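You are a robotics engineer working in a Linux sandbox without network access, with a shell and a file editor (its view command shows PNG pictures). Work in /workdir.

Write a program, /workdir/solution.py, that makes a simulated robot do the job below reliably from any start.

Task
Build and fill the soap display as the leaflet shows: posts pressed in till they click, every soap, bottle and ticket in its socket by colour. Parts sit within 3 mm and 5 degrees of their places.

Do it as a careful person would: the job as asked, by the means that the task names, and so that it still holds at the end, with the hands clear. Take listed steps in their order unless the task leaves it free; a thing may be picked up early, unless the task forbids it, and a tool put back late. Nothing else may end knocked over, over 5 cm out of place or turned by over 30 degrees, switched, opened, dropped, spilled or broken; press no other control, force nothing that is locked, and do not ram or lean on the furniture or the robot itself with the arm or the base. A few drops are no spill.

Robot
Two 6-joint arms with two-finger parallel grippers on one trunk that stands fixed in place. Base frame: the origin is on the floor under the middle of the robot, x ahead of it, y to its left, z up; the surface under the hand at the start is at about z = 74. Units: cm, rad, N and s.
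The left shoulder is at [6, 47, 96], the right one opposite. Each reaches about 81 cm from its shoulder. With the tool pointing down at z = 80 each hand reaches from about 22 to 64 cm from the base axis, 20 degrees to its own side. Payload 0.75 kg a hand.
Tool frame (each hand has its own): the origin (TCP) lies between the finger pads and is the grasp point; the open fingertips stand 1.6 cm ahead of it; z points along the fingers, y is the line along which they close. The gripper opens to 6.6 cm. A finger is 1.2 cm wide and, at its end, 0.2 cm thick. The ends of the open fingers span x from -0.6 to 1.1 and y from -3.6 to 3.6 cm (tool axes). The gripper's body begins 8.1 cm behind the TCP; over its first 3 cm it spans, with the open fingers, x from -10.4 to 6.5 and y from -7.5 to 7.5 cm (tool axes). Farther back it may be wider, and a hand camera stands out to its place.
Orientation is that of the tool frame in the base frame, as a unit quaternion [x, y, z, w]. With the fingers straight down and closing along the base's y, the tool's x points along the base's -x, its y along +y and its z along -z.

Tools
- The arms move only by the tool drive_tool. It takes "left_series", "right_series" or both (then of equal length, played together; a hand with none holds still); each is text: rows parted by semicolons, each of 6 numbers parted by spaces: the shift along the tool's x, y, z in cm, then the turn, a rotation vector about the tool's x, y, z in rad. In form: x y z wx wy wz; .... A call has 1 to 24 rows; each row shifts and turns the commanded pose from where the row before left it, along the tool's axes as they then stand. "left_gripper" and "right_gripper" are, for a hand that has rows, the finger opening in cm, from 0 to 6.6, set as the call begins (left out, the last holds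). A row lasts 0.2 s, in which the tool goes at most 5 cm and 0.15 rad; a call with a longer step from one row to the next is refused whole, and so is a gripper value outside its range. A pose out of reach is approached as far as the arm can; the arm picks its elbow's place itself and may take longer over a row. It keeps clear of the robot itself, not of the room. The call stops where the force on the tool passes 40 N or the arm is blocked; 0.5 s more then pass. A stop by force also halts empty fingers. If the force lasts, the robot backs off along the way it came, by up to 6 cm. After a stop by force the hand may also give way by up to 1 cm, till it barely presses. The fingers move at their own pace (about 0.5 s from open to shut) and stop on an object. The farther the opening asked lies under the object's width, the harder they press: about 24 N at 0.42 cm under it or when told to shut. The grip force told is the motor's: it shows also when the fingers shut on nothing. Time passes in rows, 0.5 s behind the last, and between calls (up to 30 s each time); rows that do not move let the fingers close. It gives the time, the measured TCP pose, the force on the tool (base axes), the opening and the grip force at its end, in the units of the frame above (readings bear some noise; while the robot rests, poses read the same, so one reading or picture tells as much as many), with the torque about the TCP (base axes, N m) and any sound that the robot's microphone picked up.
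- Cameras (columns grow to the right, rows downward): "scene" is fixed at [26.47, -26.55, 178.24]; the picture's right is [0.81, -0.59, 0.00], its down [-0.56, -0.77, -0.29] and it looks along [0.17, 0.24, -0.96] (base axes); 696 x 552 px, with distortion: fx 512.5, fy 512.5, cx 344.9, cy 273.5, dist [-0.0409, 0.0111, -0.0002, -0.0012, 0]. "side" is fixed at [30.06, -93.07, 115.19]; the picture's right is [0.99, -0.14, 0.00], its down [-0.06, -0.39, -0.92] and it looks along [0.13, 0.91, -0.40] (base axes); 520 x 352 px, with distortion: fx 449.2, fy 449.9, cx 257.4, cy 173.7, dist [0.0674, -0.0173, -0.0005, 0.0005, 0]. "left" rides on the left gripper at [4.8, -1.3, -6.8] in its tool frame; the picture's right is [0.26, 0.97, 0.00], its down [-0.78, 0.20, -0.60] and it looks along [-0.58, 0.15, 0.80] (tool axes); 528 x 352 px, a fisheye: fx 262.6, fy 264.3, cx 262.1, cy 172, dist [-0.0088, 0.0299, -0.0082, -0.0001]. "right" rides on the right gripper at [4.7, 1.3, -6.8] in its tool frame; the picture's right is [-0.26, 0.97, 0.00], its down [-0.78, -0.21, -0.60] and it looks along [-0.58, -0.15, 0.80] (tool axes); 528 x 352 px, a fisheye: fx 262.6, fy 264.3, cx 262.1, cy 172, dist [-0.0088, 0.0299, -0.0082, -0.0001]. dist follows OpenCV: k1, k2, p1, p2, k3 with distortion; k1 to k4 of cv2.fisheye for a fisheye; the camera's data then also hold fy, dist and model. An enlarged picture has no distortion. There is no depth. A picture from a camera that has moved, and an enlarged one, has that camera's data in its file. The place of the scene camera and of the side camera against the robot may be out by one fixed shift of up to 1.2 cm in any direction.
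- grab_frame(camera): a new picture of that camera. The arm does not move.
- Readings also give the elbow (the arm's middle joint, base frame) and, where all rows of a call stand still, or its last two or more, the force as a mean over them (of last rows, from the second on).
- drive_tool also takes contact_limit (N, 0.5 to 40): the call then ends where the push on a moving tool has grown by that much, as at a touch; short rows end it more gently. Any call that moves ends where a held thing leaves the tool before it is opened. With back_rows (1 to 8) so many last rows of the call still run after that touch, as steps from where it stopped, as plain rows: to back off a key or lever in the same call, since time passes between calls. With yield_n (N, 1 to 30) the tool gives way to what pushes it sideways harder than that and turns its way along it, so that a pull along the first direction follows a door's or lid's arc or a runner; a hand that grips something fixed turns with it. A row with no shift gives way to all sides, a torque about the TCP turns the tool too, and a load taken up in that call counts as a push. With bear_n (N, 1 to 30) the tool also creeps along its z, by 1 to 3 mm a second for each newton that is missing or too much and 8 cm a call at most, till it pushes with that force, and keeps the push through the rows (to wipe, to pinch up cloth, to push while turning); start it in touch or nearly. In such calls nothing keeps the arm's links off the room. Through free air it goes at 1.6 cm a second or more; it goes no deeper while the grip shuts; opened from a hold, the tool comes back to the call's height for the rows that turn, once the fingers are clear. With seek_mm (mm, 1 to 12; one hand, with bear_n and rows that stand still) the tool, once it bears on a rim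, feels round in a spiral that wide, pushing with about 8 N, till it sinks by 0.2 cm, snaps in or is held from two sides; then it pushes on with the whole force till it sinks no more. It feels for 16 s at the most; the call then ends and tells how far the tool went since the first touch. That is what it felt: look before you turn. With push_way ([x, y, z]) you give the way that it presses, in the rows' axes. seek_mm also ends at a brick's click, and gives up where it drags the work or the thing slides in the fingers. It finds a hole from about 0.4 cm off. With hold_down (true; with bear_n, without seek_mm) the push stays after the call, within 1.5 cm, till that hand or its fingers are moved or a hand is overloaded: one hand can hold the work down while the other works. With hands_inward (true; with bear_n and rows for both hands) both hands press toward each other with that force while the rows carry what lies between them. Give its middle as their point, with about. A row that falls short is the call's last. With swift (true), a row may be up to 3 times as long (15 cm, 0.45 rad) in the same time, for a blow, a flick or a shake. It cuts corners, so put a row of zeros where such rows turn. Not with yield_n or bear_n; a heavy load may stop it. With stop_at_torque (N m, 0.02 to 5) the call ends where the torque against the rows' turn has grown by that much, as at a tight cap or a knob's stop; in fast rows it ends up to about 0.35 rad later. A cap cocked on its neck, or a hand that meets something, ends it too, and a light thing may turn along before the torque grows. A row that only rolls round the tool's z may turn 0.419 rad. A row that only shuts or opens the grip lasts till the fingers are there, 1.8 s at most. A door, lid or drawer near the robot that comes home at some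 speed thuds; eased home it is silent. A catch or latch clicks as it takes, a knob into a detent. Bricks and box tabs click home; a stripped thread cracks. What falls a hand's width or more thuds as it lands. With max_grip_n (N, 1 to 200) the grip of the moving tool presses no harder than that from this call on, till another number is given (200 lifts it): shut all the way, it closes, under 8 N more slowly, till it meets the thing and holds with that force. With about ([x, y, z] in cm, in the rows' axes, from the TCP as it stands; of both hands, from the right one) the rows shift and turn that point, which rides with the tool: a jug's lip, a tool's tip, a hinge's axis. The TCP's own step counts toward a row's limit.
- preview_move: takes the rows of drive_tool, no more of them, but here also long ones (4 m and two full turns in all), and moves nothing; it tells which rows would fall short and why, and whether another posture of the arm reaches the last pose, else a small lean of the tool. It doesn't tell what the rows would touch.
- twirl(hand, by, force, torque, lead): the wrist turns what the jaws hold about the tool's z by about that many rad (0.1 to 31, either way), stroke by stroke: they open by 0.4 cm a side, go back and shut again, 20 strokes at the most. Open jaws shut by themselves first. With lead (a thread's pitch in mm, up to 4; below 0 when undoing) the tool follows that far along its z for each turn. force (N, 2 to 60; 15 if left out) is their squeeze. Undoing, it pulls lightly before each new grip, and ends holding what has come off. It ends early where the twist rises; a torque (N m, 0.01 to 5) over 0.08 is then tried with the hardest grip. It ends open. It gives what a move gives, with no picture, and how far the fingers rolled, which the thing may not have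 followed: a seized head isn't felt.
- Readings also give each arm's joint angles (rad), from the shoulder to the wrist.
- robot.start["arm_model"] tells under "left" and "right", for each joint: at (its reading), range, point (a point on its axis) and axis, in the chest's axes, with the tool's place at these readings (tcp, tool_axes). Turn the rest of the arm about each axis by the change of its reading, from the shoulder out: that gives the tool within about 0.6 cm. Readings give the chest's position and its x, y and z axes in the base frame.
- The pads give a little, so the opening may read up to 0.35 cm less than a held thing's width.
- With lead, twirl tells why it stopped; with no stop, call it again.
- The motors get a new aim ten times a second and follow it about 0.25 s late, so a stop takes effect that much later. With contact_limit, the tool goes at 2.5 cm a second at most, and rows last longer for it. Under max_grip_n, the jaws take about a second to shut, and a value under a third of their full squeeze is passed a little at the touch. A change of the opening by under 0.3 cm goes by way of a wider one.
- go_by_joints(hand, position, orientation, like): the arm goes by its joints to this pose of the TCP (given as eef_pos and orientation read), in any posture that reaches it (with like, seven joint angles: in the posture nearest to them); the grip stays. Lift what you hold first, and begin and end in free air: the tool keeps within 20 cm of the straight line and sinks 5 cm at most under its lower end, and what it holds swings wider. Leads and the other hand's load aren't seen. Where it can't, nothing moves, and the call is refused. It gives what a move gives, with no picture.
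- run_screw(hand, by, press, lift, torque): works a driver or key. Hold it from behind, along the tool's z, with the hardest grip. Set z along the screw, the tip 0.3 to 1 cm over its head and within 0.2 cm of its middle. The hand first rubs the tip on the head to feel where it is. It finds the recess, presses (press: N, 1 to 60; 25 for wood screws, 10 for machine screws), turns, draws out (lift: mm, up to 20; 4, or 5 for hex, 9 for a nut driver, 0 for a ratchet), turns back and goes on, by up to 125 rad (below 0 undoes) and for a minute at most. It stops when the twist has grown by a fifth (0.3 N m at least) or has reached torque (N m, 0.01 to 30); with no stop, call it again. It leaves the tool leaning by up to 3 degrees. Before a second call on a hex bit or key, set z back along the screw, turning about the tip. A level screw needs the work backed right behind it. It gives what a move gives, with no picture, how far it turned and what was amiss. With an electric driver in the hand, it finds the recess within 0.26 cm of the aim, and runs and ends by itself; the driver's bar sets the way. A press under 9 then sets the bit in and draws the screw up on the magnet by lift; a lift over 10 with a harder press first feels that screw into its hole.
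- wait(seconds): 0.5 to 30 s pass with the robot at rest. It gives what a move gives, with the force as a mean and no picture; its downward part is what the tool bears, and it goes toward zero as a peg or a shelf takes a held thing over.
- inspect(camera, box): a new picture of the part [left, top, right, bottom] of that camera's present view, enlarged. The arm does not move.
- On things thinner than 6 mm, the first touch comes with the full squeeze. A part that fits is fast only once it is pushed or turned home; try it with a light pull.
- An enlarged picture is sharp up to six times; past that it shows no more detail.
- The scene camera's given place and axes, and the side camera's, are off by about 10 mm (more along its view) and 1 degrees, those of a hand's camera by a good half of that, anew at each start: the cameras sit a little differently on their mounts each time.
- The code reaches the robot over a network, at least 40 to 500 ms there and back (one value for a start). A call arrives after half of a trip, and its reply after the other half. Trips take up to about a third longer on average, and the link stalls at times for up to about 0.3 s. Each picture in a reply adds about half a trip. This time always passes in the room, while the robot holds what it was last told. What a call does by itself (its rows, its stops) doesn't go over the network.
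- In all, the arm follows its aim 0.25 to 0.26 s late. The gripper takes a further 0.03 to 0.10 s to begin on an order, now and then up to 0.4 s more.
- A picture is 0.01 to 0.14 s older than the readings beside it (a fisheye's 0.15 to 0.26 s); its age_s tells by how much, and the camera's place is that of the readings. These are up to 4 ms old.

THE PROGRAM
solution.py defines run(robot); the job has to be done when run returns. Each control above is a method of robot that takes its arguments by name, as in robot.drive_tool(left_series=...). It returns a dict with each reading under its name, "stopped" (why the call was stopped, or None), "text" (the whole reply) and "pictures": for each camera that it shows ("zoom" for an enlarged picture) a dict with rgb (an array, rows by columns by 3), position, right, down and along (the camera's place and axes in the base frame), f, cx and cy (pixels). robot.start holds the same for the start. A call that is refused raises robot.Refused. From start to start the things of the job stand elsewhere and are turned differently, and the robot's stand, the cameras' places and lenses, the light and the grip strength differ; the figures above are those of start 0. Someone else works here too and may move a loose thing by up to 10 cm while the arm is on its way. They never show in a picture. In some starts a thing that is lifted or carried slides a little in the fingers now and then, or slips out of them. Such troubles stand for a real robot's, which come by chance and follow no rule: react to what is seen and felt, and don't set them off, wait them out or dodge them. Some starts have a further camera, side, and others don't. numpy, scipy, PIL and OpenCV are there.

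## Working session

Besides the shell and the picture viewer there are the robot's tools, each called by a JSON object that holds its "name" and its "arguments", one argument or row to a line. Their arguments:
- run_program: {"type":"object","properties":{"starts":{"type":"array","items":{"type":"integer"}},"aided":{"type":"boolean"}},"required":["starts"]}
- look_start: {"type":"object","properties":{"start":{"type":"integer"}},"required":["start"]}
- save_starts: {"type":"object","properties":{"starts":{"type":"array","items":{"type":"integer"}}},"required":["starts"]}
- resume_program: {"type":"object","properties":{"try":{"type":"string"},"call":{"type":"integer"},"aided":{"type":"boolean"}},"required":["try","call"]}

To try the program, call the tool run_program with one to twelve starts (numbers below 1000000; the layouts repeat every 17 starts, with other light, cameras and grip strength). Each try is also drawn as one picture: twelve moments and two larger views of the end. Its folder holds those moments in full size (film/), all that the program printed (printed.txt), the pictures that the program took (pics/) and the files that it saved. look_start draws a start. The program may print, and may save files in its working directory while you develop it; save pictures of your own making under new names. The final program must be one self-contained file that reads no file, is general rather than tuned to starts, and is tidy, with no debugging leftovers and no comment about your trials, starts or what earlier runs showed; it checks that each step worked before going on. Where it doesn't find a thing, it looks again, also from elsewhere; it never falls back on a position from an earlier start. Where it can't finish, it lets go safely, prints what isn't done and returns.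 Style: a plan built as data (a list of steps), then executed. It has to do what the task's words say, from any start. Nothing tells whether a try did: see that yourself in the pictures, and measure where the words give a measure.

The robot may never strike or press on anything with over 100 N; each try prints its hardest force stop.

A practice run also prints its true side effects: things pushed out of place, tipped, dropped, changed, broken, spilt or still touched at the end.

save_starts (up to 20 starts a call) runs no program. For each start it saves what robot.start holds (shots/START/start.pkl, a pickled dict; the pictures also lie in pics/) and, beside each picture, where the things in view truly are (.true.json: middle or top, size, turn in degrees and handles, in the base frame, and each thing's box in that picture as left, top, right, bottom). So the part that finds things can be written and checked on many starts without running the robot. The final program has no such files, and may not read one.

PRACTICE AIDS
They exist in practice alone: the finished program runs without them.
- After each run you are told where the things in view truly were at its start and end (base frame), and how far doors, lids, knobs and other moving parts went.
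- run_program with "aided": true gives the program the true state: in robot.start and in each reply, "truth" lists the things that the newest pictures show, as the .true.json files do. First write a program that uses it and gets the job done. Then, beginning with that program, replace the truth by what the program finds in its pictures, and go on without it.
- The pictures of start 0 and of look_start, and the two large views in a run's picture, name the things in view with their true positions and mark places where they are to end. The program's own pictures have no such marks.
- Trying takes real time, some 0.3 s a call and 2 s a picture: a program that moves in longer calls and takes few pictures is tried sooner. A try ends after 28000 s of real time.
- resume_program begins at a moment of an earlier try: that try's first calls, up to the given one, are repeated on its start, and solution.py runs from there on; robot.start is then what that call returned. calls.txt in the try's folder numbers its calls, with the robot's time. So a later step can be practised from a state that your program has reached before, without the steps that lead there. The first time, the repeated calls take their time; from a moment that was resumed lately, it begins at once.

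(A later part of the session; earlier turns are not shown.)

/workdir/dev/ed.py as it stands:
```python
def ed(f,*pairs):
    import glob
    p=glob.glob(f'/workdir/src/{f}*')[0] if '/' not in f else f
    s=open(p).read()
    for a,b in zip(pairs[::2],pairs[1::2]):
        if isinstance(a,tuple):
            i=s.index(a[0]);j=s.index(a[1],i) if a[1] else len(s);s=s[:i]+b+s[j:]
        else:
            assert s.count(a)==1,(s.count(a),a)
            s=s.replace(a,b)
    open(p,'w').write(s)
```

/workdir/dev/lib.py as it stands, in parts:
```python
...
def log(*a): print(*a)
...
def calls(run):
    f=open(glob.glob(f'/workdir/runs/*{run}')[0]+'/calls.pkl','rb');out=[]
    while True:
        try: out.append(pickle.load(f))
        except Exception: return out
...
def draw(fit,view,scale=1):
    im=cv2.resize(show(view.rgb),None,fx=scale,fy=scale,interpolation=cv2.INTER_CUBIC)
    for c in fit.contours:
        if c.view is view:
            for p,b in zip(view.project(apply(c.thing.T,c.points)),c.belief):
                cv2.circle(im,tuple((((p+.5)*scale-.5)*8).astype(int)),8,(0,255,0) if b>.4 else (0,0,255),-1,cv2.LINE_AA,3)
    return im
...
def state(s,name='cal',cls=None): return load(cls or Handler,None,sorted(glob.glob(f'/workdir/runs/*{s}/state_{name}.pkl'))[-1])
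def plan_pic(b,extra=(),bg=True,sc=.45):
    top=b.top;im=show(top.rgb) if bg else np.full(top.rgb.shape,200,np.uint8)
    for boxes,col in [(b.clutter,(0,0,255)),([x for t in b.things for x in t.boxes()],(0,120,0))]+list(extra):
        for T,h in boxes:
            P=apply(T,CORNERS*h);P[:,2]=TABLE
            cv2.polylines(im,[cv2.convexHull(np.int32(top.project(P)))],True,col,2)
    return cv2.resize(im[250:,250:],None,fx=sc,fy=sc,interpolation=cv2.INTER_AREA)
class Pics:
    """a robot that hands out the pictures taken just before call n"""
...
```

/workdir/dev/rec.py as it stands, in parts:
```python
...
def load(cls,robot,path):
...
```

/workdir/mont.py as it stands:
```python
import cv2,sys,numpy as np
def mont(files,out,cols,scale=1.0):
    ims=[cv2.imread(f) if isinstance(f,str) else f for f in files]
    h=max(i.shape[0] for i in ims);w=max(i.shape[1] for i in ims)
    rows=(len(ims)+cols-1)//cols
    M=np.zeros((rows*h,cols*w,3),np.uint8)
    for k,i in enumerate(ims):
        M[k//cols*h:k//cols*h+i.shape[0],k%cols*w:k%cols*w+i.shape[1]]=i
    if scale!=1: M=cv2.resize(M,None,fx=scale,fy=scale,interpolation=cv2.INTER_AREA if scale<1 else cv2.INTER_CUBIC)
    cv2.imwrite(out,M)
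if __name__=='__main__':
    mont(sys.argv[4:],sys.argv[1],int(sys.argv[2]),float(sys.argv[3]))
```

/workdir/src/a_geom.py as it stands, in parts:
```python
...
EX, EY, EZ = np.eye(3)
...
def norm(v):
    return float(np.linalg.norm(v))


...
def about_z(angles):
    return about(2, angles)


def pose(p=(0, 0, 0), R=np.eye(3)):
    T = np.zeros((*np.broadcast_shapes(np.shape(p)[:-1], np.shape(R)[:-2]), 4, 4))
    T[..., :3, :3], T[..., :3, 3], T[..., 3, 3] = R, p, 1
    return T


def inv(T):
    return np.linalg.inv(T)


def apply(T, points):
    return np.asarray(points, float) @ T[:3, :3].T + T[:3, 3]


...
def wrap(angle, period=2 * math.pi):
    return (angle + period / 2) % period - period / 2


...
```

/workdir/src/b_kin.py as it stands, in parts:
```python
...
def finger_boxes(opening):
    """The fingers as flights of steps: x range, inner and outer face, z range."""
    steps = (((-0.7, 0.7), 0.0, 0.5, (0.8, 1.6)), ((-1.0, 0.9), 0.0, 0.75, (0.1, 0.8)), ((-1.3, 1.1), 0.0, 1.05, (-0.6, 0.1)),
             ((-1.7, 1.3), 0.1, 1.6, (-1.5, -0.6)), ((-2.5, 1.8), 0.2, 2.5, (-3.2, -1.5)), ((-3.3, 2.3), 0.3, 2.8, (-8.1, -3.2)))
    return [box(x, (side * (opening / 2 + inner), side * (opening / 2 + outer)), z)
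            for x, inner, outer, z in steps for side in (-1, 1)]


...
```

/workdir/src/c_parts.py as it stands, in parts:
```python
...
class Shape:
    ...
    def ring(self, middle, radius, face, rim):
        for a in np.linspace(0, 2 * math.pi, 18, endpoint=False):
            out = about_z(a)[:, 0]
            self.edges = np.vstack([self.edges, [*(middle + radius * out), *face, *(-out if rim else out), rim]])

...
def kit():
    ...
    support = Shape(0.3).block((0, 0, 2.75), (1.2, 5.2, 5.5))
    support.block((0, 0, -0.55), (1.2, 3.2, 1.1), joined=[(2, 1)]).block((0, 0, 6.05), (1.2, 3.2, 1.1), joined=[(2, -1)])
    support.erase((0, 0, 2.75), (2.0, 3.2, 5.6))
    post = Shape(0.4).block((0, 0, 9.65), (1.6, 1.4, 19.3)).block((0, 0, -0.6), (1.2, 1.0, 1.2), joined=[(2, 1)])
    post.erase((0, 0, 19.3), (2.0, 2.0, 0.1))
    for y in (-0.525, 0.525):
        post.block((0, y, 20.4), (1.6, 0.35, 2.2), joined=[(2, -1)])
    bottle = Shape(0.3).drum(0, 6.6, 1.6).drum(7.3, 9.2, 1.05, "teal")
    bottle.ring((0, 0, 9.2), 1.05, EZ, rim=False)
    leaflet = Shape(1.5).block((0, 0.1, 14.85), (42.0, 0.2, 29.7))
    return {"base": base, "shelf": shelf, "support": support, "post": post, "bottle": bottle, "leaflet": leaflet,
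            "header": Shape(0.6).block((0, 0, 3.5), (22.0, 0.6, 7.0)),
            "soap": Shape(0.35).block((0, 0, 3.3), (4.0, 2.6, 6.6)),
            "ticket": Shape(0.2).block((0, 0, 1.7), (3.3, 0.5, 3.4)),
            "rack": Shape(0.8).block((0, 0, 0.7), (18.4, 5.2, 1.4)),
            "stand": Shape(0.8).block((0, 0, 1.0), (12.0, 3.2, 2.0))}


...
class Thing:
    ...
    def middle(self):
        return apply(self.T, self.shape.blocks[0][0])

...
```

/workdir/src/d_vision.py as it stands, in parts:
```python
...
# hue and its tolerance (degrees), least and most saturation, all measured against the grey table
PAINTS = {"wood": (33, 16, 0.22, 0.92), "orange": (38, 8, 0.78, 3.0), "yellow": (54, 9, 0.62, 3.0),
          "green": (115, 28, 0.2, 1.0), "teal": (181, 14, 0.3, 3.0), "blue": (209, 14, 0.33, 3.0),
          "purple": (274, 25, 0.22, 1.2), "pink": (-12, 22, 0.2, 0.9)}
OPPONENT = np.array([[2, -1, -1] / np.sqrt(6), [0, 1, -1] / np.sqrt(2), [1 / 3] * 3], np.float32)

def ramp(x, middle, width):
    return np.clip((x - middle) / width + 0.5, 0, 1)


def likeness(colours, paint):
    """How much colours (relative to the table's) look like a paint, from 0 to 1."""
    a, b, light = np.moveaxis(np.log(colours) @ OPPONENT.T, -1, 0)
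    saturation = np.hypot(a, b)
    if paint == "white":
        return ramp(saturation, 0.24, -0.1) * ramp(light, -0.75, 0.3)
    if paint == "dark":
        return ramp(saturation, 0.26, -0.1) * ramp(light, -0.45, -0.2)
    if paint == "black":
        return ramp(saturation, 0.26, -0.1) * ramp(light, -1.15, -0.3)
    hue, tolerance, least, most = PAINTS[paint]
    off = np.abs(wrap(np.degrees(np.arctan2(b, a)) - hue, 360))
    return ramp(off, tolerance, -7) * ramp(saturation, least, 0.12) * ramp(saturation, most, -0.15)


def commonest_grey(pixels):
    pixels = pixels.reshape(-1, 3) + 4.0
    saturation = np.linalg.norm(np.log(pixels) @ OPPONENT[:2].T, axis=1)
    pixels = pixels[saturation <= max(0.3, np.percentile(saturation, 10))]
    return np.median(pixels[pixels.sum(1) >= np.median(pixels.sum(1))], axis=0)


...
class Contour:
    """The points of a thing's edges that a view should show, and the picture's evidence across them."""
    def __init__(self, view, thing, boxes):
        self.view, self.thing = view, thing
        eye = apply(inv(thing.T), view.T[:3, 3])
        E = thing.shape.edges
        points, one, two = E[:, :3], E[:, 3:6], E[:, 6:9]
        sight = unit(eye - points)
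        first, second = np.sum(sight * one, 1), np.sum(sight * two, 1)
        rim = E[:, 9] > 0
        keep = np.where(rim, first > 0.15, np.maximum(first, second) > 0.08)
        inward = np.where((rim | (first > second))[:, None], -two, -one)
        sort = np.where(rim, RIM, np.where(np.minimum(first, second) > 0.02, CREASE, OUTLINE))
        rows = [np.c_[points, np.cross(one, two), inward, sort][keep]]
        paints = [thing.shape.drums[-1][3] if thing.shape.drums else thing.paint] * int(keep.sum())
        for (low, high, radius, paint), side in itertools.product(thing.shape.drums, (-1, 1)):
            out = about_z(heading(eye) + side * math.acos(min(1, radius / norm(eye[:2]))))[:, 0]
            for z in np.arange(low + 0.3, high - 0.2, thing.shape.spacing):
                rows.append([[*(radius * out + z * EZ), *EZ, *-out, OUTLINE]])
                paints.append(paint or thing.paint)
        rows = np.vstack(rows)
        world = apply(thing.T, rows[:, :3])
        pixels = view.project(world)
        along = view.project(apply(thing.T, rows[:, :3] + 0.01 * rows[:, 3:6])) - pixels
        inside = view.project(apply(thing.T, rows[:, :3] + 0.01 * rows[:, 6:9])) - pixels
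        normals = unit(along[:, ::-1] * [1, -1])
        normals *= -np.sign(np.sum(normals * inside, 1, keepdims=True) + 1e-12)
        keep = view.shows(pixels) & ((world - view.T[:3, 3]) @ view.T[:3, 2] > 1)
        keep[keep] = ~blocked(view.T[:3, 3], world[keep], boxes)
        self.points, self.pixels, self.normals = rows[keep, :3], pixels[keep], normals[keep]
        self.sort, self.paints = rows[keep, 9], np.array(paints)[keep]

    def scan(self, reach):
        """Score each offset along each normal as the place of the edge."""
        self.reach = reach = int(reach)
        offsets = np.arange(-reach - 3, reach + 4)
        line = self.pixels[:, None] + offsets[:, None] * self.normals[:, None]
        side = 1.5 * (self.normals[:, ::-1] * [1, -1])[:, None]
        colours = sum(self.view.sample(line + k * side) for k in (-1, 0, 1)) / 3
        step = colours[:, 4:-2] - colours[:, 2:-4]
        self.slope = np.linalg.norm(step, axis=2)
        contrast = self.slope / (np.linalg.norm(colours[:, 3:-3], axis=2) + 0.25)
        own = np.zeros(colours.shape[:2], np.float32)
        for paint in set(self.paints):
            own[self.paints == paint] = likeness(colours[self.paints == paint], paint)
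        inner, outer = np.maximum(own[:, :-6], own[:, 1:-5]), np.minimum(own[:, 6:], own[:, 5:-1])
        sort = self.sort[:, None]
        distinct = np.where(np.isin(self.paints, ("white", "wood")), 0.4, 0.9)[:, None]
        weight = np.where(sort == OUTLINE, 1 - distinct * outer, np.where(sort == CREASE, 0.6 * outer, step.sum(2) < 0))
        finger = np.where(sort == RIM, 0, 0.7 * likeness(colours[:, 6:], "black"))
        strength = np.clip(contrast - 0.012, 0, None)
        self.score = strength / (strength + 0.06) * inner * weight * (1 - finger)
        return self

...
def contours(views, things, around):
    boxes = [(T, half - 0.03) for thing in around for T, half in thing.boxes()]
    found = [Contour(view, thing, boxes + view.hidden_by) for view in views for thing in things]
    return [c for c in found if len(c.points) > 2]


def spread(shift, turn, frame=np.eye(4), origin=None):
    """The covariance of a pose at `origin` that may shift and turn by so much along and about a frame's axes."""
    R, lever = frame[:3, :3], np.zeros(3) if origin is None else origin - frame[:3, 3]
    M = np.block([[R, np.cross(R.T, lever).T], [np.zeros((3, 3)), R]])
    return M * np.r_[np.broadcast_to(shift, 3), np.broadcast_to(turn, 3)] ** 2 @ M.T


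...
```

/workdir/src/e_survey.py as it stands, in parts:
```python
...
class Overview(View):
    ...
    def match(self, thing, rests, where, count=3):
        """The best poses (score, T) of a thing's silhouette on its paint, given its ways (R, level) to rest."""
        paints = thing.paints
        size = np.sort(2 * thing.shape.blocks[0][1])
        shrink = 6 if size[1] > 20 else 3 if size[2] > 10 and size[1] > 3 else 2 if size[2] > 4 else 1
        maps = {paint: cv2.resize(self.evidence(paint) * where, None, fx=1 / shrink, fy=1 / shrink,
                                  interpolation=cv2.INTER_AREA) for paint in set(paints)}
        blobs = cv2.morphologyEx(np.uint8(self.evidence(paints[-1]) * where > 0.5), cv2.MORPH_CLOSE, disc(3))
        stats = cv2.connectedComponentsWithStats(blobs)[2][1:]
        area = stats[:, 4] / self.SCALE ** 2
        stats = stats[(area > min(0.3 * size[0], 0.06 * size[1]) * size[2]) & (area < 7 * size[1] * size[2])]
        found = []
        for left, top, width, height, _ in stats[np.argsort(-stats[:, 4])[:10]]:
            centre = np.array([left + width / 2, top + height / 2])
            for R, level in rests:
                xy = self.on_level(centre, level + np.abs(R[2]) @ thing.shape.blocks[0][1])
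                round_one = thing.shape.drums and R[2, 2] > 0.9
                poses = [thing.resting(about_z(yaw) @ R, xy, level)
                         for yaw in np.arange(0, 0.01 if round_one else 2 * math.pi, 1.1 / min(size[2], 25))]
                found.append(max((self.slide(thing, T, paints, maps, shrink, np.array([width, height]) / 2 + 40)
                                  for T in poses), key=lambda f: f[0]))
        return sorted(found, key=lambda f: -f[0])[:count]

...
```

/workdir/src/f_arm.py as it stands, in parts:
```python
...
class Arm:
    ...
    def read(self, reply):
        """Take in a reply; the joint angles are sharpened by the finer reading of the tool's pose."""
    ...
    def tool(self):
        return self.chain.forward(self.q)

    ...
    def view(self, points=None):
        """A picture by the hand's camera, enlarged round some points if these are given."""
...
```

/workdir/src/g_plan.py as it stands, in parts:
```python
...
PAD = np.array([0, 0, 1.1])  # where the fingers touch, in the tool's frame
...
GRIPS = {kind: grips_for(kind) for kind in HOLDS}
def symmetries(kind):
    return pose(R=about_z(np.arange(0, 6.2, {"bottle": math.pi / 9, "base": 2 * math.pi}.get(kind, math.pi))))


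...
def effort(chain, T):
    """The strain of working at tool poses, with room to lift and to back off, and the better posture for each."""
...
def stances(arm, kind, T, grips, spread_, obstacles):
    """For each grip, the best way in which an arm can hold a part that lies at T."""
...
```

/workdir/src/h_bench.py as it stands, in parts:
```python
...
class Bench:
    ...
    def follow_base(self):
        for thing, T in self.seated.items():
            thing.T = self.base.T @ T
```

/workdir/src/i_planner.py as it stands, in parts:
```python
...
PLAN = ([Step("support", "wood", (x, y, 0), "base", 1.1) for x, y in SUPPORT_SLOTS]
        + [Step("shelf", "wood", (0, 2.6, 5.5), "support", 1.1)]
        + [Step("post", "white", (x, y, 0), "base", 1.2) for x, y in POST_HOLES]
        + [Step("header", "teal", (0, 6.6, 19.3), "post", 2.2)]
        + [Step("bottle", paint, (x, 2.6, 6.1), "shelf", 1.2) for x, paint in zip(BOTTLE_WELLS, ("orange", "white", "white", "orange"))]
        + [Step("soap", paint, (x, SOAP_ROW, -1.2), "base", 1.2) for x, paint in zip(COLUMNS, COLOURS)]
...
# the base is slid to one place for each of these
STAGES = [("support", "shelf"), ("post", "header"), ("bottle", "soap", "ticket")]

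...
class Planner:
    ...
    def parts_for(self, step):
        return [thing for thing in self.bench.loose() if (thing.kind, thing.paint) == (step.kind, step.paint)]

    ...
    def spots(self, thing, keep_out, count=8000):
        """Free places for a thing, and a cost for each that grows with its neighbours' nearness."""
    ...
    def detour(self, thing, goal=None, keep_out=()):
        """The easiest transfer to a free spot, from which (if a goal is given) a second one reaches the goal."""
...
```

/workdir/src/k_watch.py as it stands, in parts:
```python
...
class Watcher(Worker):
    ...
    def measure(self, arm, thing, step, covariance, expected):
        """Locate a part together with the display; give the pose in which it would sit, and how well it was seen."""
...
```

```bash
cd /workdir && python3 - <<'E'
exec(open('dev/ed.py').read())
ed('i_','STAGES = [("support", "shelf"), ("post", "header"), ("bottle", "soap", "ticket")]','STAGES = [("support", "shelf"), ("post", "header", "bottle", "soap", "ticket")]')
E
time dev/pt
```

```text
170 (49,-8,-86) 
   r>(46,-9,-93) [5s] su:r3 su:r2 sh:r1 
   [6s] po:r2 po:r2 he:r5 bo:l0 bo:l4 Rl bo:r1 Rl bo:r0 so:l0 so:l2 Rl so:r2 so:linf Rl so:r2 ti:l1 ti:l1 Rl ti:r0 Rl ti:r0 Rl ti:r1
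171 (52,-10,-95) 
   r>(49,-12,-91) [5s] su:r3 su:r4 sh:r1 
   r>(45,-9,-113) l>(48,-9,-130) r>(41,-8,-151) r>(43,-5,-166) [11s] po:r2 po:r0 he:r3 bo:l1 bo:l1 bo:l1 bo:l0 Rl so:l1 so:l2 Rl so:l2 so:l2 Rl so:l2 ti:l1 ti:l1 ti:l1 ti:l1 ti:l1
172 (53,2,-96) 
   l>(44,2,-93) [10s] Rr su:l2 su:r3 sh:l2 
   [15s] Rr po:l0 Rr po:r0 he:r4 bo:l0 bo:l0 bo:l1 bo:l2 so:l0 so:l2 so:l2 so:l3 so:l5 ti:l0 ti:l0 ti:l1 ti:l1 ti:l5
173 (54,-6,-90) 
   r>(50,-7,-100) [8s] su:r6 su:r5 sh:r2 
   aside blue soap (56,33,-50) l>(53,-5,-113) r>(40,-3,-157) l>(41,2,-179) [9s] po:r0 po:r0 he:r0 bo:l0 bo:l1 bo:l1 bo:l1 so:l1 so:l2 so:l2 so:l2 so:l6 ti:l1 ti:l1 ti:l0 ti:l0 ti:l1
174 (47,2,-89) 
   r>(46,-3,-87) [8s] su:r7 su:r2 sh:r2 
   l>(49,-1,-102) r>(44,-2,-118) [22s] Rr po:l1 po:linf he:r0 bo:l0 bo:l0 bo:l1 bo:l3 so:l1 so:l2 so:l3 Rl so:r2 so:r2 ti:l1 ti:l1 ti:l1 ti:l1 ti:l3
179 (49,4,99) 
   r>(46,0,81) [4s] su:r0 su:r4 sh:l1 
   r>(49,-0,90) l>(46,1,101) l>(39,2,134) l>(38,-2,150) l>(42,1,145) l>(36,-3,178) [6s] po:r0 Rr po:r0 he:r0 bo:l0 bo:l1 bo:l1 bo:l3 so:l4 so:l2 so:l2 so:l2 so:l2 ti:l2 ti:l1 ti:l1 ti:l0 ti:l0
177 (45,8,-93) 
   [7s] Rr su:l7 su:r0 sh:l1 
   aside purple soap (56,31,-73) l>(37,7,-90) [15s] Rr po:l2 po:r7 he:r5 bo:l0 bo:l0 bo:l0 bo:l2 so:l0 so:l2 so:l2 so:l3 so:l2 ti:l3 ti:l1 ti:l3 ti:l1 ti:l3
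181 (57,-2,-89) 
   aside wood shelf (40,-2,95) r>(55,-4,-86) [10s] Rr su:l4 su:r8 sh:linf 
   r>(56,-0,-83) r>(47,-2,-117) [20s] Rr po:l5 po:r1 he:r4 bo:l0 bo:l1 bo:l2 bo:l3 so:l0 so:l2 so:l5 so:l2 so:l4 ti:l1 ti:l1 ti:l1 ti:l2 ti:l3
182 (49,5,91) 
   [5s] su:r1 Rr su:l1 sh:l1 
   r>(45,3,75) l>(37,1,103) r>(33,4,88) [23s] po:r4 po:linf he:r0 bo:l1 bo:l0 bo:l0 bo:l0 Rl so:r1 Rl so:r5 so:linf so:l3 so:l2 Rl ti:r3 Rl ti:r4 ti:linf Rl ti:l1 ti:l1
183 (55,1,86) 
   l>(51,3,102) [3s] su:r2 Rr su:l3 sh:l2 
   l>(50,1,110) l>(44,2,137) l>(46,1,133) l>(44,-2,150) l>(45,3,153) l>(44,-3,-177) [4s] po:r0 po:r1 he:r3 bo:l1 bo:l1 bo:l1 bo:l1 Rl so:l3 so:l2 so:l3 so:l2 so:l2 ti:l3 ti:l2 ti:l1 ti:l0 ti:l0
185 (57,-8,-81) 
   aside wood shelf (36,-11,-99) r>(51,-9,-102) [4s] su:r4 su:r1 sh:r2 
   r>(45,-9,-125) [8s] Rr po:l1 po:r1 he:r3 bo:l0 bo:l1 bo:l2 bo:l5 so:l2 so:l2 so:l3 Rl so:l2 so:l5 ti:l1 ti:l1 ti:l1 ti:l1 ti:l3
186 (44,-6,-93) 
   [3s] su:r2 su:r2 sh:r1 
   r>(42,-5,-104) r>(33,-4,-137) l>(36,-6,-147) r>(36,1,-175) [8s] po:r0 po:r0 he:r0 bo:l0 bo:l1 bo:l1 bo:l2 so:l0 so:l2 so:l2 so:l2 so:l2 ti:l1 ti:l1 ti:l0 ti:l1 ti:l2
real	2m11.510s
user	4m6.161s
sys	0m4.306s
```

```bash
cd /workdir && export OMP_NUM_THREADS=1; (python3 dev/plan_test.py 182 170 -v > /tmp/o1 & python3 dev/plan_test.py 174 181 -v > /tmp/o2; wait); cat /tmp/o1 /tmp/o2 | grep rehe; cat > /tmp/t.py <<'E'
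exec(open('/workdir/dev/lib.py').read())
for s in (182,170,174,181):
    w=state('014_start%d'%s);cv2.imwrite('/tmp/q%d.png'%s,plan_pic(w.bench,sc=.62))
E
python3 /tmp/t.py; python3 mont.py v/a.png 2 1 /tmp/q182.png /tmp/q170.png /tmp/q174.png /tmp/q181.png
```

```text
  rehearsed [46.896 -1.175] 94.8 1 [] 8.6 16.4
  rehearsed [48.51   4.862] 91.5 0 [] 10.0 7.9
  rehearsed [32.946  3.59 ] 88.1 3 [] 105.4 234.4
  rehearsed [34.76  -0.514] 93.0 3 [] 143.7 235.7
  rehearsed [36.209  3.157] 93.2 2 [] 176.7 277.7
  rehearsed [38.106  0.797] 106.8 2 [] 218.9 277.1
  rehearsed [41.154  1.978] 127.4 2 [] 230.3 234.8
  rehearsed [46.358 -8.919] -92.9 1 [] 9.1 10.4
  rehearsed [39.038 -4.243] -164.7 4 [blue soap] 48.6 inf
  rehearsed [46.057 -2.693] -160.0 3 [blue soap] 52.3 inf
  rehearsed [42.6   -2.775] -167.9 5 [blue soap] 53.8 inf
  rehearsed [46.68  -4.751] -146.9 3 [blue soap] 55.1 inf
  rehearsed [42.044 -6.471] -151.6 4 [blue soap] 57.1 inf
  rehearsed [37.895 -2.578] -176.6 6 [blue soap] 57.6 inf
  rehearsed [46.666  1.524] -89.4 0 [] 12.8 19.3
  rehearsed [42.61  -3.217] -101.4 1 [wood shelf] 13.2 inf
  rehearsed [40.899 -3.259] -80.4 1 [wood shelf] 13.7 inf
  rehearsed [46.223 -3.456] -87.3 1 [] 14.3 15.0
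  rehearsed [40.4   -1.389] -117.3 1 [] 38.0 133.5
  rehearsed [36.77  -2.328] -112.3 2 [] 44.3 135.0
  rehearsed [44.132 -2.201] -118.2 2 [] 44.5 90.4
  rehearsed [39.15  -2.109] -134.6 2 [] 46.2 108.6
  rehearsed [32.953 -1.962] -111.3 2 [purple soap] 47.2 110.8
  rehearsed [46.863  4.706] -160.5 2 [] 47.5 111.4
  rehearsed [46.635 -3.145] -87.8 1 [wood shelf] 21.2 inf
  rehearsed [50.366 -2.775] -88.4 1 [wood shelf] 24.5 inf
  rehearsed [48.011 -3.114] -73.7 2 [wood shelf] 33.8 inf
  rehearsed [50.403 -2.351] -62.0 1 [wood shelf] 75.6 inf
  rehearsed [54.593 -3.732] -86.2 1 [wood shelf] 76.3 95.1
  rehearsed [51.767 -0.969] -75.7 1 [wood shelf] 91.8 120.9
  rehearsed [42.068 -2.268] -115.8 2 [] 44.1 141.1
  rehearsed [44.277 -2.292] -128.9 3 [] 51.4 142.3
  rehearsed [40.307  3.553] -172.5 4 [pink soap] 51.4 96.7
  rehearsed [47.24  -2.268] -117.3 2 [] 52.8 63.2
  rehearsed [38.412 -3.054] -114.4 3 [pink soap] 55.5 119.2
  rehearsed [45.413 -1.629] -143.3 3 [] 56.1 114.1
```

View /workdir/v/a.png

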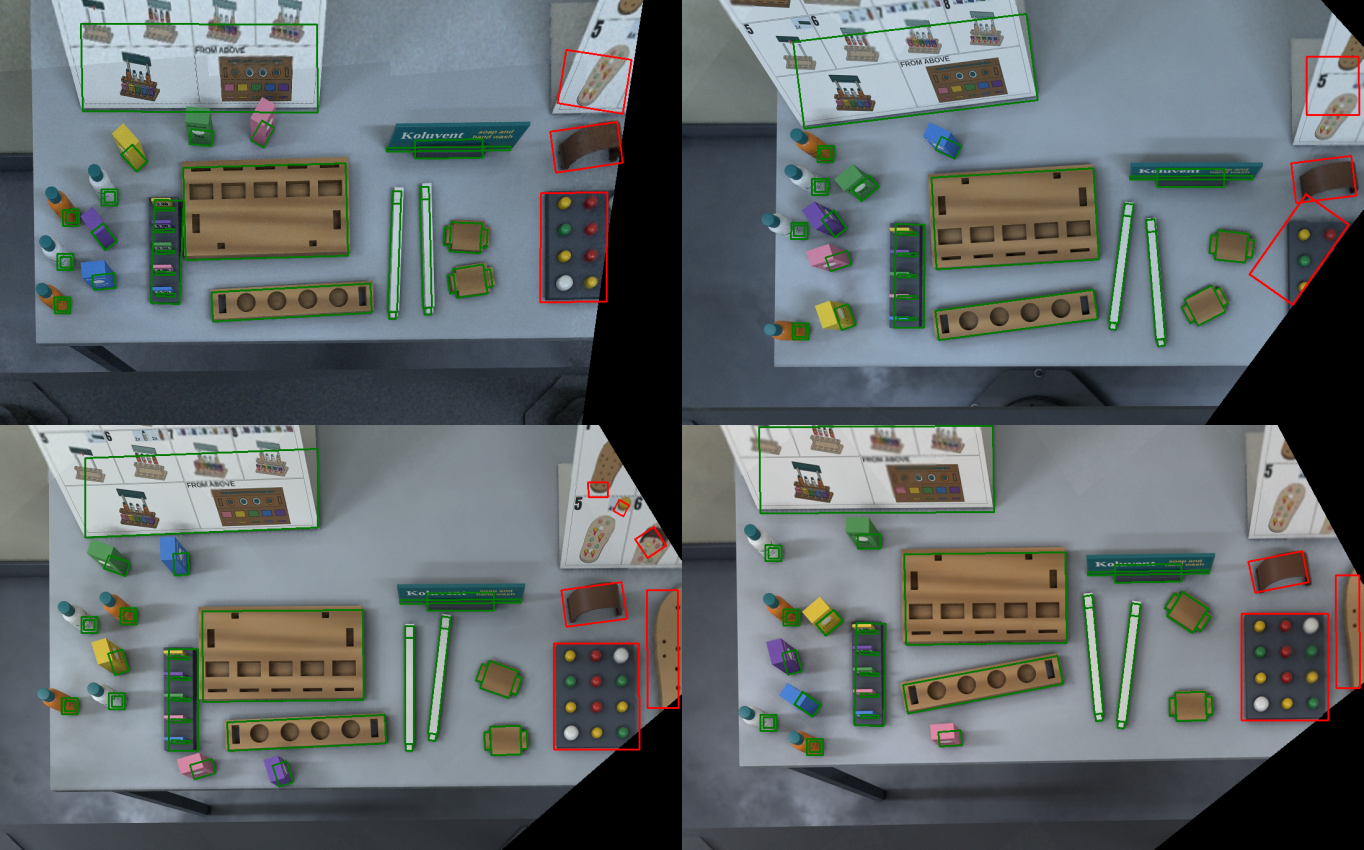

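```bash
cd /workdir && export OMP_NUM_THREADS=1; cat > /tmp/t.py <<'E'
exec(open('/workdir/dev/lib.py').read())
import time
def setup(s,x,y,h,n):
    w=state('014_start%d'%s);b=w.bench;p=w.planner
    b.base.T=pose((x,y,b.base.T[2,3]),about_z(np.radians(h)))
    for st in PLAN[:n]: b.seated[p.parts_for(st)[0]]=pose(st.seat)
    b.follow_base();return w,b,p
def rep(p,t,T,sp):
    for a,s in zip(p.arms,p.stances(t,T,sp)):
        g=GRIPS[t.kind];e=effort(a.chain,T@symmetries(t.kind)[:,None]@g.T)[0]
        i=s.cost.argmin();print('   ',a,'n',np.isfinite(s.cost).sum(),'min',s.cost.min().round(1),'effort n',np.isfinite(e).sum(),e.min().round(1),apply(s.hold[i],PAD),s.hold[i][:3,2])
w,b,p=setup(170,46,-9,-93,3);t=p.parts_for(PLAN[13])[0];print(t,t.T[:3,3]);rep(p,t,t.T,1.5)
w,b,p=setup(174,44,-2,-118,4);t=p.parts_for(PLAN[4])[0];G=b.base.T@pose(PLAN[4].seat);print(t,t.T[:3,3]);rep(p,t,t.T,1.5);rep(p,t,G,.6)
for i in range(3):
    t0=time.time();print(len(p.spots(t,())[0]),p.detour(t,G).cost,time.time()-t0)
w,b,p=setup(174,40,-1,-117,4);t=p.parts_for(PLAN[4])[0];G=b.base.T@pose(PLAN[4].seat);print(t,t.T[:3,3]);rep(p,t,t.T,1.5);rep(p,t,G,.6)
for i in range(3):
    t0=time.time();print(len(p.spots(t,())[0]),p.detour(t,G).cost,time.time()-t0)
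E
python3 /tmp/t.py
```

```text
blue soap [61.331  4.152 74.   ]
    left arm n 10 min 4.6 effort n 156 2.0 [-0.   -0.45  5.5 ] [ 0.     0.643 -0.766]
    right arm n 0 min inf effort n 0 inf [ 0.   -0.45  4.4 ] [ 0.    -0.94   0.342]
white post [ 32.502 -25.517  74.637]
    left arm n 0 min inf effort n 0 inf [ 0.  -0.3 10.5] [ 0.    -0.866  0.5  ]
    right arm n 78 min 0.1 effort n 270 0.0 [ 0.   0.3 14. ] [-0. -1. -0.]
    left arm n 62 min 2.1 effort n 68 2.1 [-0.  -0.3 14. ] [ 0.     0.985 -0.174]
    right arm n 312 min 0.0 effort n 418 0.0 [ 0.3 -0.  10.5] [-0.985  0.    -0.174]
704 0.342015457607639 0.5230779647827148
708 0.34253499767331286 0.49245357513427734
678 0.340309791150492 0.4698026180267334
white post [ 32.502 -25.517  74.637]
    left arm n 0 min inf effort n 0 inf [ 0.  -0.3 10.5] [ 0.    -0.866  0.5  ]
    right arm n 78 min 0.1 effort n 270 0.0 [ 0.   0.3 14. ] [-0. -1. -0.]
    left arm n 94 min 0.7 effort n 114 0.7 [-0.  -0.3 14. ] [ 0.     0.94  -0.342]
    right arm n 306 min 0.0 effort n 448 0.0 [ 0.   0.3 10.5] [ 0.     0.94  -0.342]
890 0.4554553056430912 0.5412909984588623
861 0.45538909522718685 0.531851053237915
867 0.45581175571553023 0.5108633041381836
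```

```bash
cd /workdir && export OMP_NUM_THREADS=1; python3 - <<'E'
s=open('/tmp/t.py').read();s=s[:s.index('w,b,p=setup(170')]
open('dev/pl.py','w').write(s)
E
cat > /tmp/t.py <<'E'
exec(open('/workdir/dev/pl.py').read())
w,b,p=setup(170,46.358,-8.919,-92.9,3);t=p.parts_for(PLAN[13])[0];print(t,t.T[:3,3]);rep(p,t,t.T,1.5)
print(p.detour(t).cost)
w,b,p=setup(170,46.358,-8.919,-92.9,0);t=p.parts_for(PLAN[13])[0];rep(p,t,t.T,1.5)
w,b,p=setup(170,40,-8.919,-92.9,3);t=p.parts_for(PLAN[13])[0];rep(p,t,t.T,1.5)
w,b,p=setup(174,44,-2,-118,3)
for t in p.parts_for(PLAN[4]): print(t,t.T[:3,3]);rep(p,t,t.T,1.5)
E
python3 /tmp/t.py
```

```text
blue soap [61.331  4.152 74.   ]
    left arm n 0 min inf effort n 156 2.0 [ 0.   -0.45  4.4 ] [ 0.    -0.94   0.342]
    right arm n 0 min inf effort n 0 inf [ 0.   -0.45  4.4 ] [ 0.    -0.94   0.342]
inf
    left arm n 62 min 2.9 effort n 156 2.0 [-0.   -0.45  5.5 ] [ 0.     0.643 -0.766]
    right arm n 0 min inf effort n 0 inf [ 0.   -0.45  4.4 ] [ 0.    -0.94   0.342]
    left arm n 50 min 2.9 effort n 156 2.0 [-0.   -0.45  5.5 ] [ 0.     0.643 -0.766]
    right arm n 0 min inf effort n 0 inf [ 0.   -0.45  4.4 ] [ 0.    -0.94   0.342]
white post [ 30.645 -21.27   74.666]
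    left arm n 0 min inf effort n 0 inf [ 0.  -0.3 10.5] [ 0.    -0.866  0.5  ]
    right arm n 0 min inf effort n 270 0.0 [ 0.  -0.3 10.5] [ 0.    -0.866  0.5  ]
white post [ 32.502 -25.517  74.637]
    left arm n 0 min inf effort n 0 inf [ 0.  -0.3 10.5] [ 0.    -0.866  0.5  ]
    right arm n 78 min 0.1 effort n 270 0.0 [ 0.   0.3 14. ] [-0. -1. -0.]
```

```bash
cd /workdir && cp -r src /tmp/src_015 && grep -h "TRUTH shelf support" runs/015*/log.txt | cut -c1-90; python3 - <<'E'
exec(open('dev/lib.py').read())
C=calls('015_start177');print({k:v for k,v in C[481][2].items() if k not in('text','truth') and not k.startswith(('left','right','chest'))}, C[316][2].get('heard'), C[483][2].keys())
E
python3 - <<'E'
exec(open('dev/ed.py').read())
ed('b_','(((-0.7, 0.7), 0.0, 0.5, (0.8, 1.6)), ((-1.0, 0.9), 0.0, 0.75,','(((-0.7, 1.1), 0.0, 0.5, (0.8, 1.6)), ((-1.0, 1.1), 0.0, 0.75,')
ed('c_','np.linspace(0, 2 * math.pi, 18, endpoint=False)','np.linspace(0, 2 * math.pi, 24, endpoint=False)',
 '''    bottle.ring((0, 0, 9.2), 1.05, EZ, rim=False)
''','''    for height, radius, face in ((0.05, 1.55, -EZ), (7.3, 1.05, -EZ), (9.2, 1.05, EZ)):
        bottle.ring(height * EZ, radius, face, rim=False)
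''')
ed('d_',('PAINTS = {','OPPONENT'),'''PAINTS = {"wood": (33, 16, 0.22, 0.92), "orange": (36, 8, 0.76, 3.0), "yellow": (53, 9, 0.62, 3.0),
          "green": (115, 28, 0.2, 1.0), "teal": (182, 14, 0.3, 3.0), "blue": (210, 14, 0.33, 3.0),
          "purple": (274, 25, 0.22, 1.2), "pink": (-12, 22, 0.2, 0.9)}
''',
 ('def likeness','def commonest_grey'),'''def likeness(colours, paint, slack=1.0):
    """How much colours (relative to the table's) look like a paint, from 0 to 1; more slack allows for shade."""
    a, b, light = np.moveaxis(np.log(colours) @ OPPONENT.T, -1, 0)
    saturation = np.hypot(a, b)
    if paint == "white":
        return ramp(saturation, 0.24, -0.1) * ramp(light, -0.75 * slack, 0.3)
    if paint == "dark":
        return ramp(saturation, 0.26, -0.1) * ramp(light, -0.45, -0.2)
    if paint == "black":
        return ramp(saturation, 0.26, -0.1) * ramp(light, -1.15, -0.3)
    hue, tolerance, least, most = PAINTS[paint]
    off = np.abs(wrap(np.degrees(np.arctan2(b, a)) - hue, 360))
    return ramp(off, tolerance * slack, -7) * ramp(saturation, least / slack ** 0.6, 0.12) * ramp(saturation, most, -0.15)


''',
 '''        paints = [thing.shape.drums[-1][3] if thing.shape.drums else thing.paint] * int(keep.sum())
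        for (low, high, radius, paint), side in''','''        for (low, high, radius, _), side in''',
 '''                paints.append(paint or thing.paint)
''','',
 '''        self.sort, self.paints = rows[keep, 9], np.array(paints)[keep]
''','''        self.sort, self.paints = rows[keep, 9], np.full(len(self.points), thing.paint, object)
        for low, _, _, paint in thing.shape.drums[1:]:
            self.paints[self.points[:, 2] >= low] = paint
''',
 ('        own = np.zeros(colours.shape[:2]','        sort = self.sort'),'''        own, shaded = np.zeros((2, *colours.shape[:2]), np.float32)
        for paint in set(self.paints):
            rows = self.paints == paint
            own[rows], shaded[rows] = likeness(colours[rows], paint), likeness(colours[rows], paint, 1.7)
        either = np.maximum(own, 0.7 * shaded)
        inner, outer = np.maximum(either[:, :-6], either[:, 1:-5]), np.minimum(own[:, 6:], own[:, 5:-1])
''',
 ('    boxes = [(T, half - 0.03) for thing in around','    return [c for c in found'),'''    found = []
    for thing in things:
        boxes = [(T, half * (0.72, 0.72, 0.97) if other is thing and thing.shape.drums else half - 0.03)
                 for other in around for T, half in other.boxes()]
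        found += [Contour(view, thing, boxes + view.hidden_by) for view in views]
''')
E
cat > /tmp/t.py <<'E'
exec(open('/workdir/dev/lib.py').read())
C=calls('015_start177');F=[]
# re-gauge the bottles from the recorded pictures
for prev,n,k,pad in [(404,425,6,4.4),(433,452,7,4.4),(460,477,8,4.4),(485,501,9,5.4)]:
    w=load(Job,None,f'runs/015_start177/state_{prev}.pkl');r=Pics(C,n)
    for o in (*w.arms,w.bench.scene): o.robot=r
    i=n
    while C[i][0]!='drive_tool': i-=1
    j=i
    while C[j][1].get('left_gripper')!=0: j-=1
    a=w.arms[0];a.read(C[j][2]);st=PLAN[k];t=min(w.planner.parts_for(st),key=lambda t:norm(t.middle()-a.tool()[:3,3]))
    was=inv(a.tool())@t.T
    for x in w.arms: x.read(C[i][2])
    t.T=a.tool()@was
    def snap(fit,views,name):
        for v in views: F.append('/tmp/f%d.png'%len(F));cv2.imwrite(F[-1],draw(fit,v))
    w.measure(a,t,st,spread([0.45, 0.15, 0.45], [0.025, 0.1, 0.025], a.tool() @ pose(PAD), t.T[:3, 3]),lambda:a.tool()@was)
    print('pad',apply(inv(t.T)@a.tool(),PAD),'was',apply(inv(was),PAD))
mont('v/a.png',4,.8,F) if 0 else os.system('python3 mont.py v/a.png 4 0.8 '+' '.join(F))
E
python3 /tmp/t.py | sed 's/array//g'
```

```text
[116 165] saved  real 267 TRUTH shelf support [-0.  -0.1 -0. ] tilt 180
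[140 194] saved  real 308 TRUTH shelf support [-0. -0. -0.] tilt 180
[130 227] saved  real 331 TRUTH shelf support [ 0.  -0.1 -0. ] tilt 180
[161 271] saved  real 396 TRUTH shelf support [ 0.   0.2 -0. ] tilt 180
[118 171] saved  real 280 TRUTH shelf support [ 0.   0.1 -0. ] tilt 180
[140 199] saved  real 321 TRUTH shelf support [ 0.1 -0.1 -0. ] tilt 180
[100 169] saved  real 262 TRUTH shelf support [-0.1  0.1 -0. ] tilt 180
[124 205] saved  real 316 TRUTH shelf support [-0.  0. -0.] tilt 180
{'stopped': None, 'time': 795.1, 'heard': 'thud', 'pictures': {}} snap dict_keys(['stopped', 'text', 'taken', 'truth', 'pictures'])
  measure [([ 0.51, 44.  ]), ([ 0.61, 54.  ]), ([ 0.66, 50.  ])] base [0, 2, 17] [-0.023 -0.151 -0.   ] sd [0.05 0.04 0.03]
  owners [[-0.04, 0.13, -0.03]] [([  0.95, 204.  ])]
pad [ 0.161 -0.013  4.524] was [0.069 0.035 4.565]
  measure [([ 0.43, 37.  ]), ([ 0.67, 56.  ]), ([ 0.69, 56.  ])] base [4, 3, 21] [-0.022  0.001 -0.001] sd [0.05 0.04 0.03]
  owners [[-0.04, 0.11, -0.01]] [([  0.97, 229.  ])]
pad [0.182 0.096 4.384] was [0.073 0.104 4.512]
  measure [([ 0.49, 42.  ]), ([ 0.9, 18. ])] base [27, 13] [-0.021  0.108  0.002] sd [0.05 0.05 0.03]
  owners [[-0.01, -0.05, 0.0]] [([  0.85, 175.  ])]
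pad [-0.543  0.37   4.164] was [-0.657  0.193  4.357]
  measure [([ 0.57, 46.  ]), ([ 0.66, 31.  ])] base [112, 21] [ 0.081 -0.023 -0.003] sd [0.05 0.06 0.03]
  owners [[0.02, 0.01, -0.06]] [([  0.74, 125.  ])]
pad [-0.164 -0.146  5.308] was [-0.071 -0.009  5.299]
```

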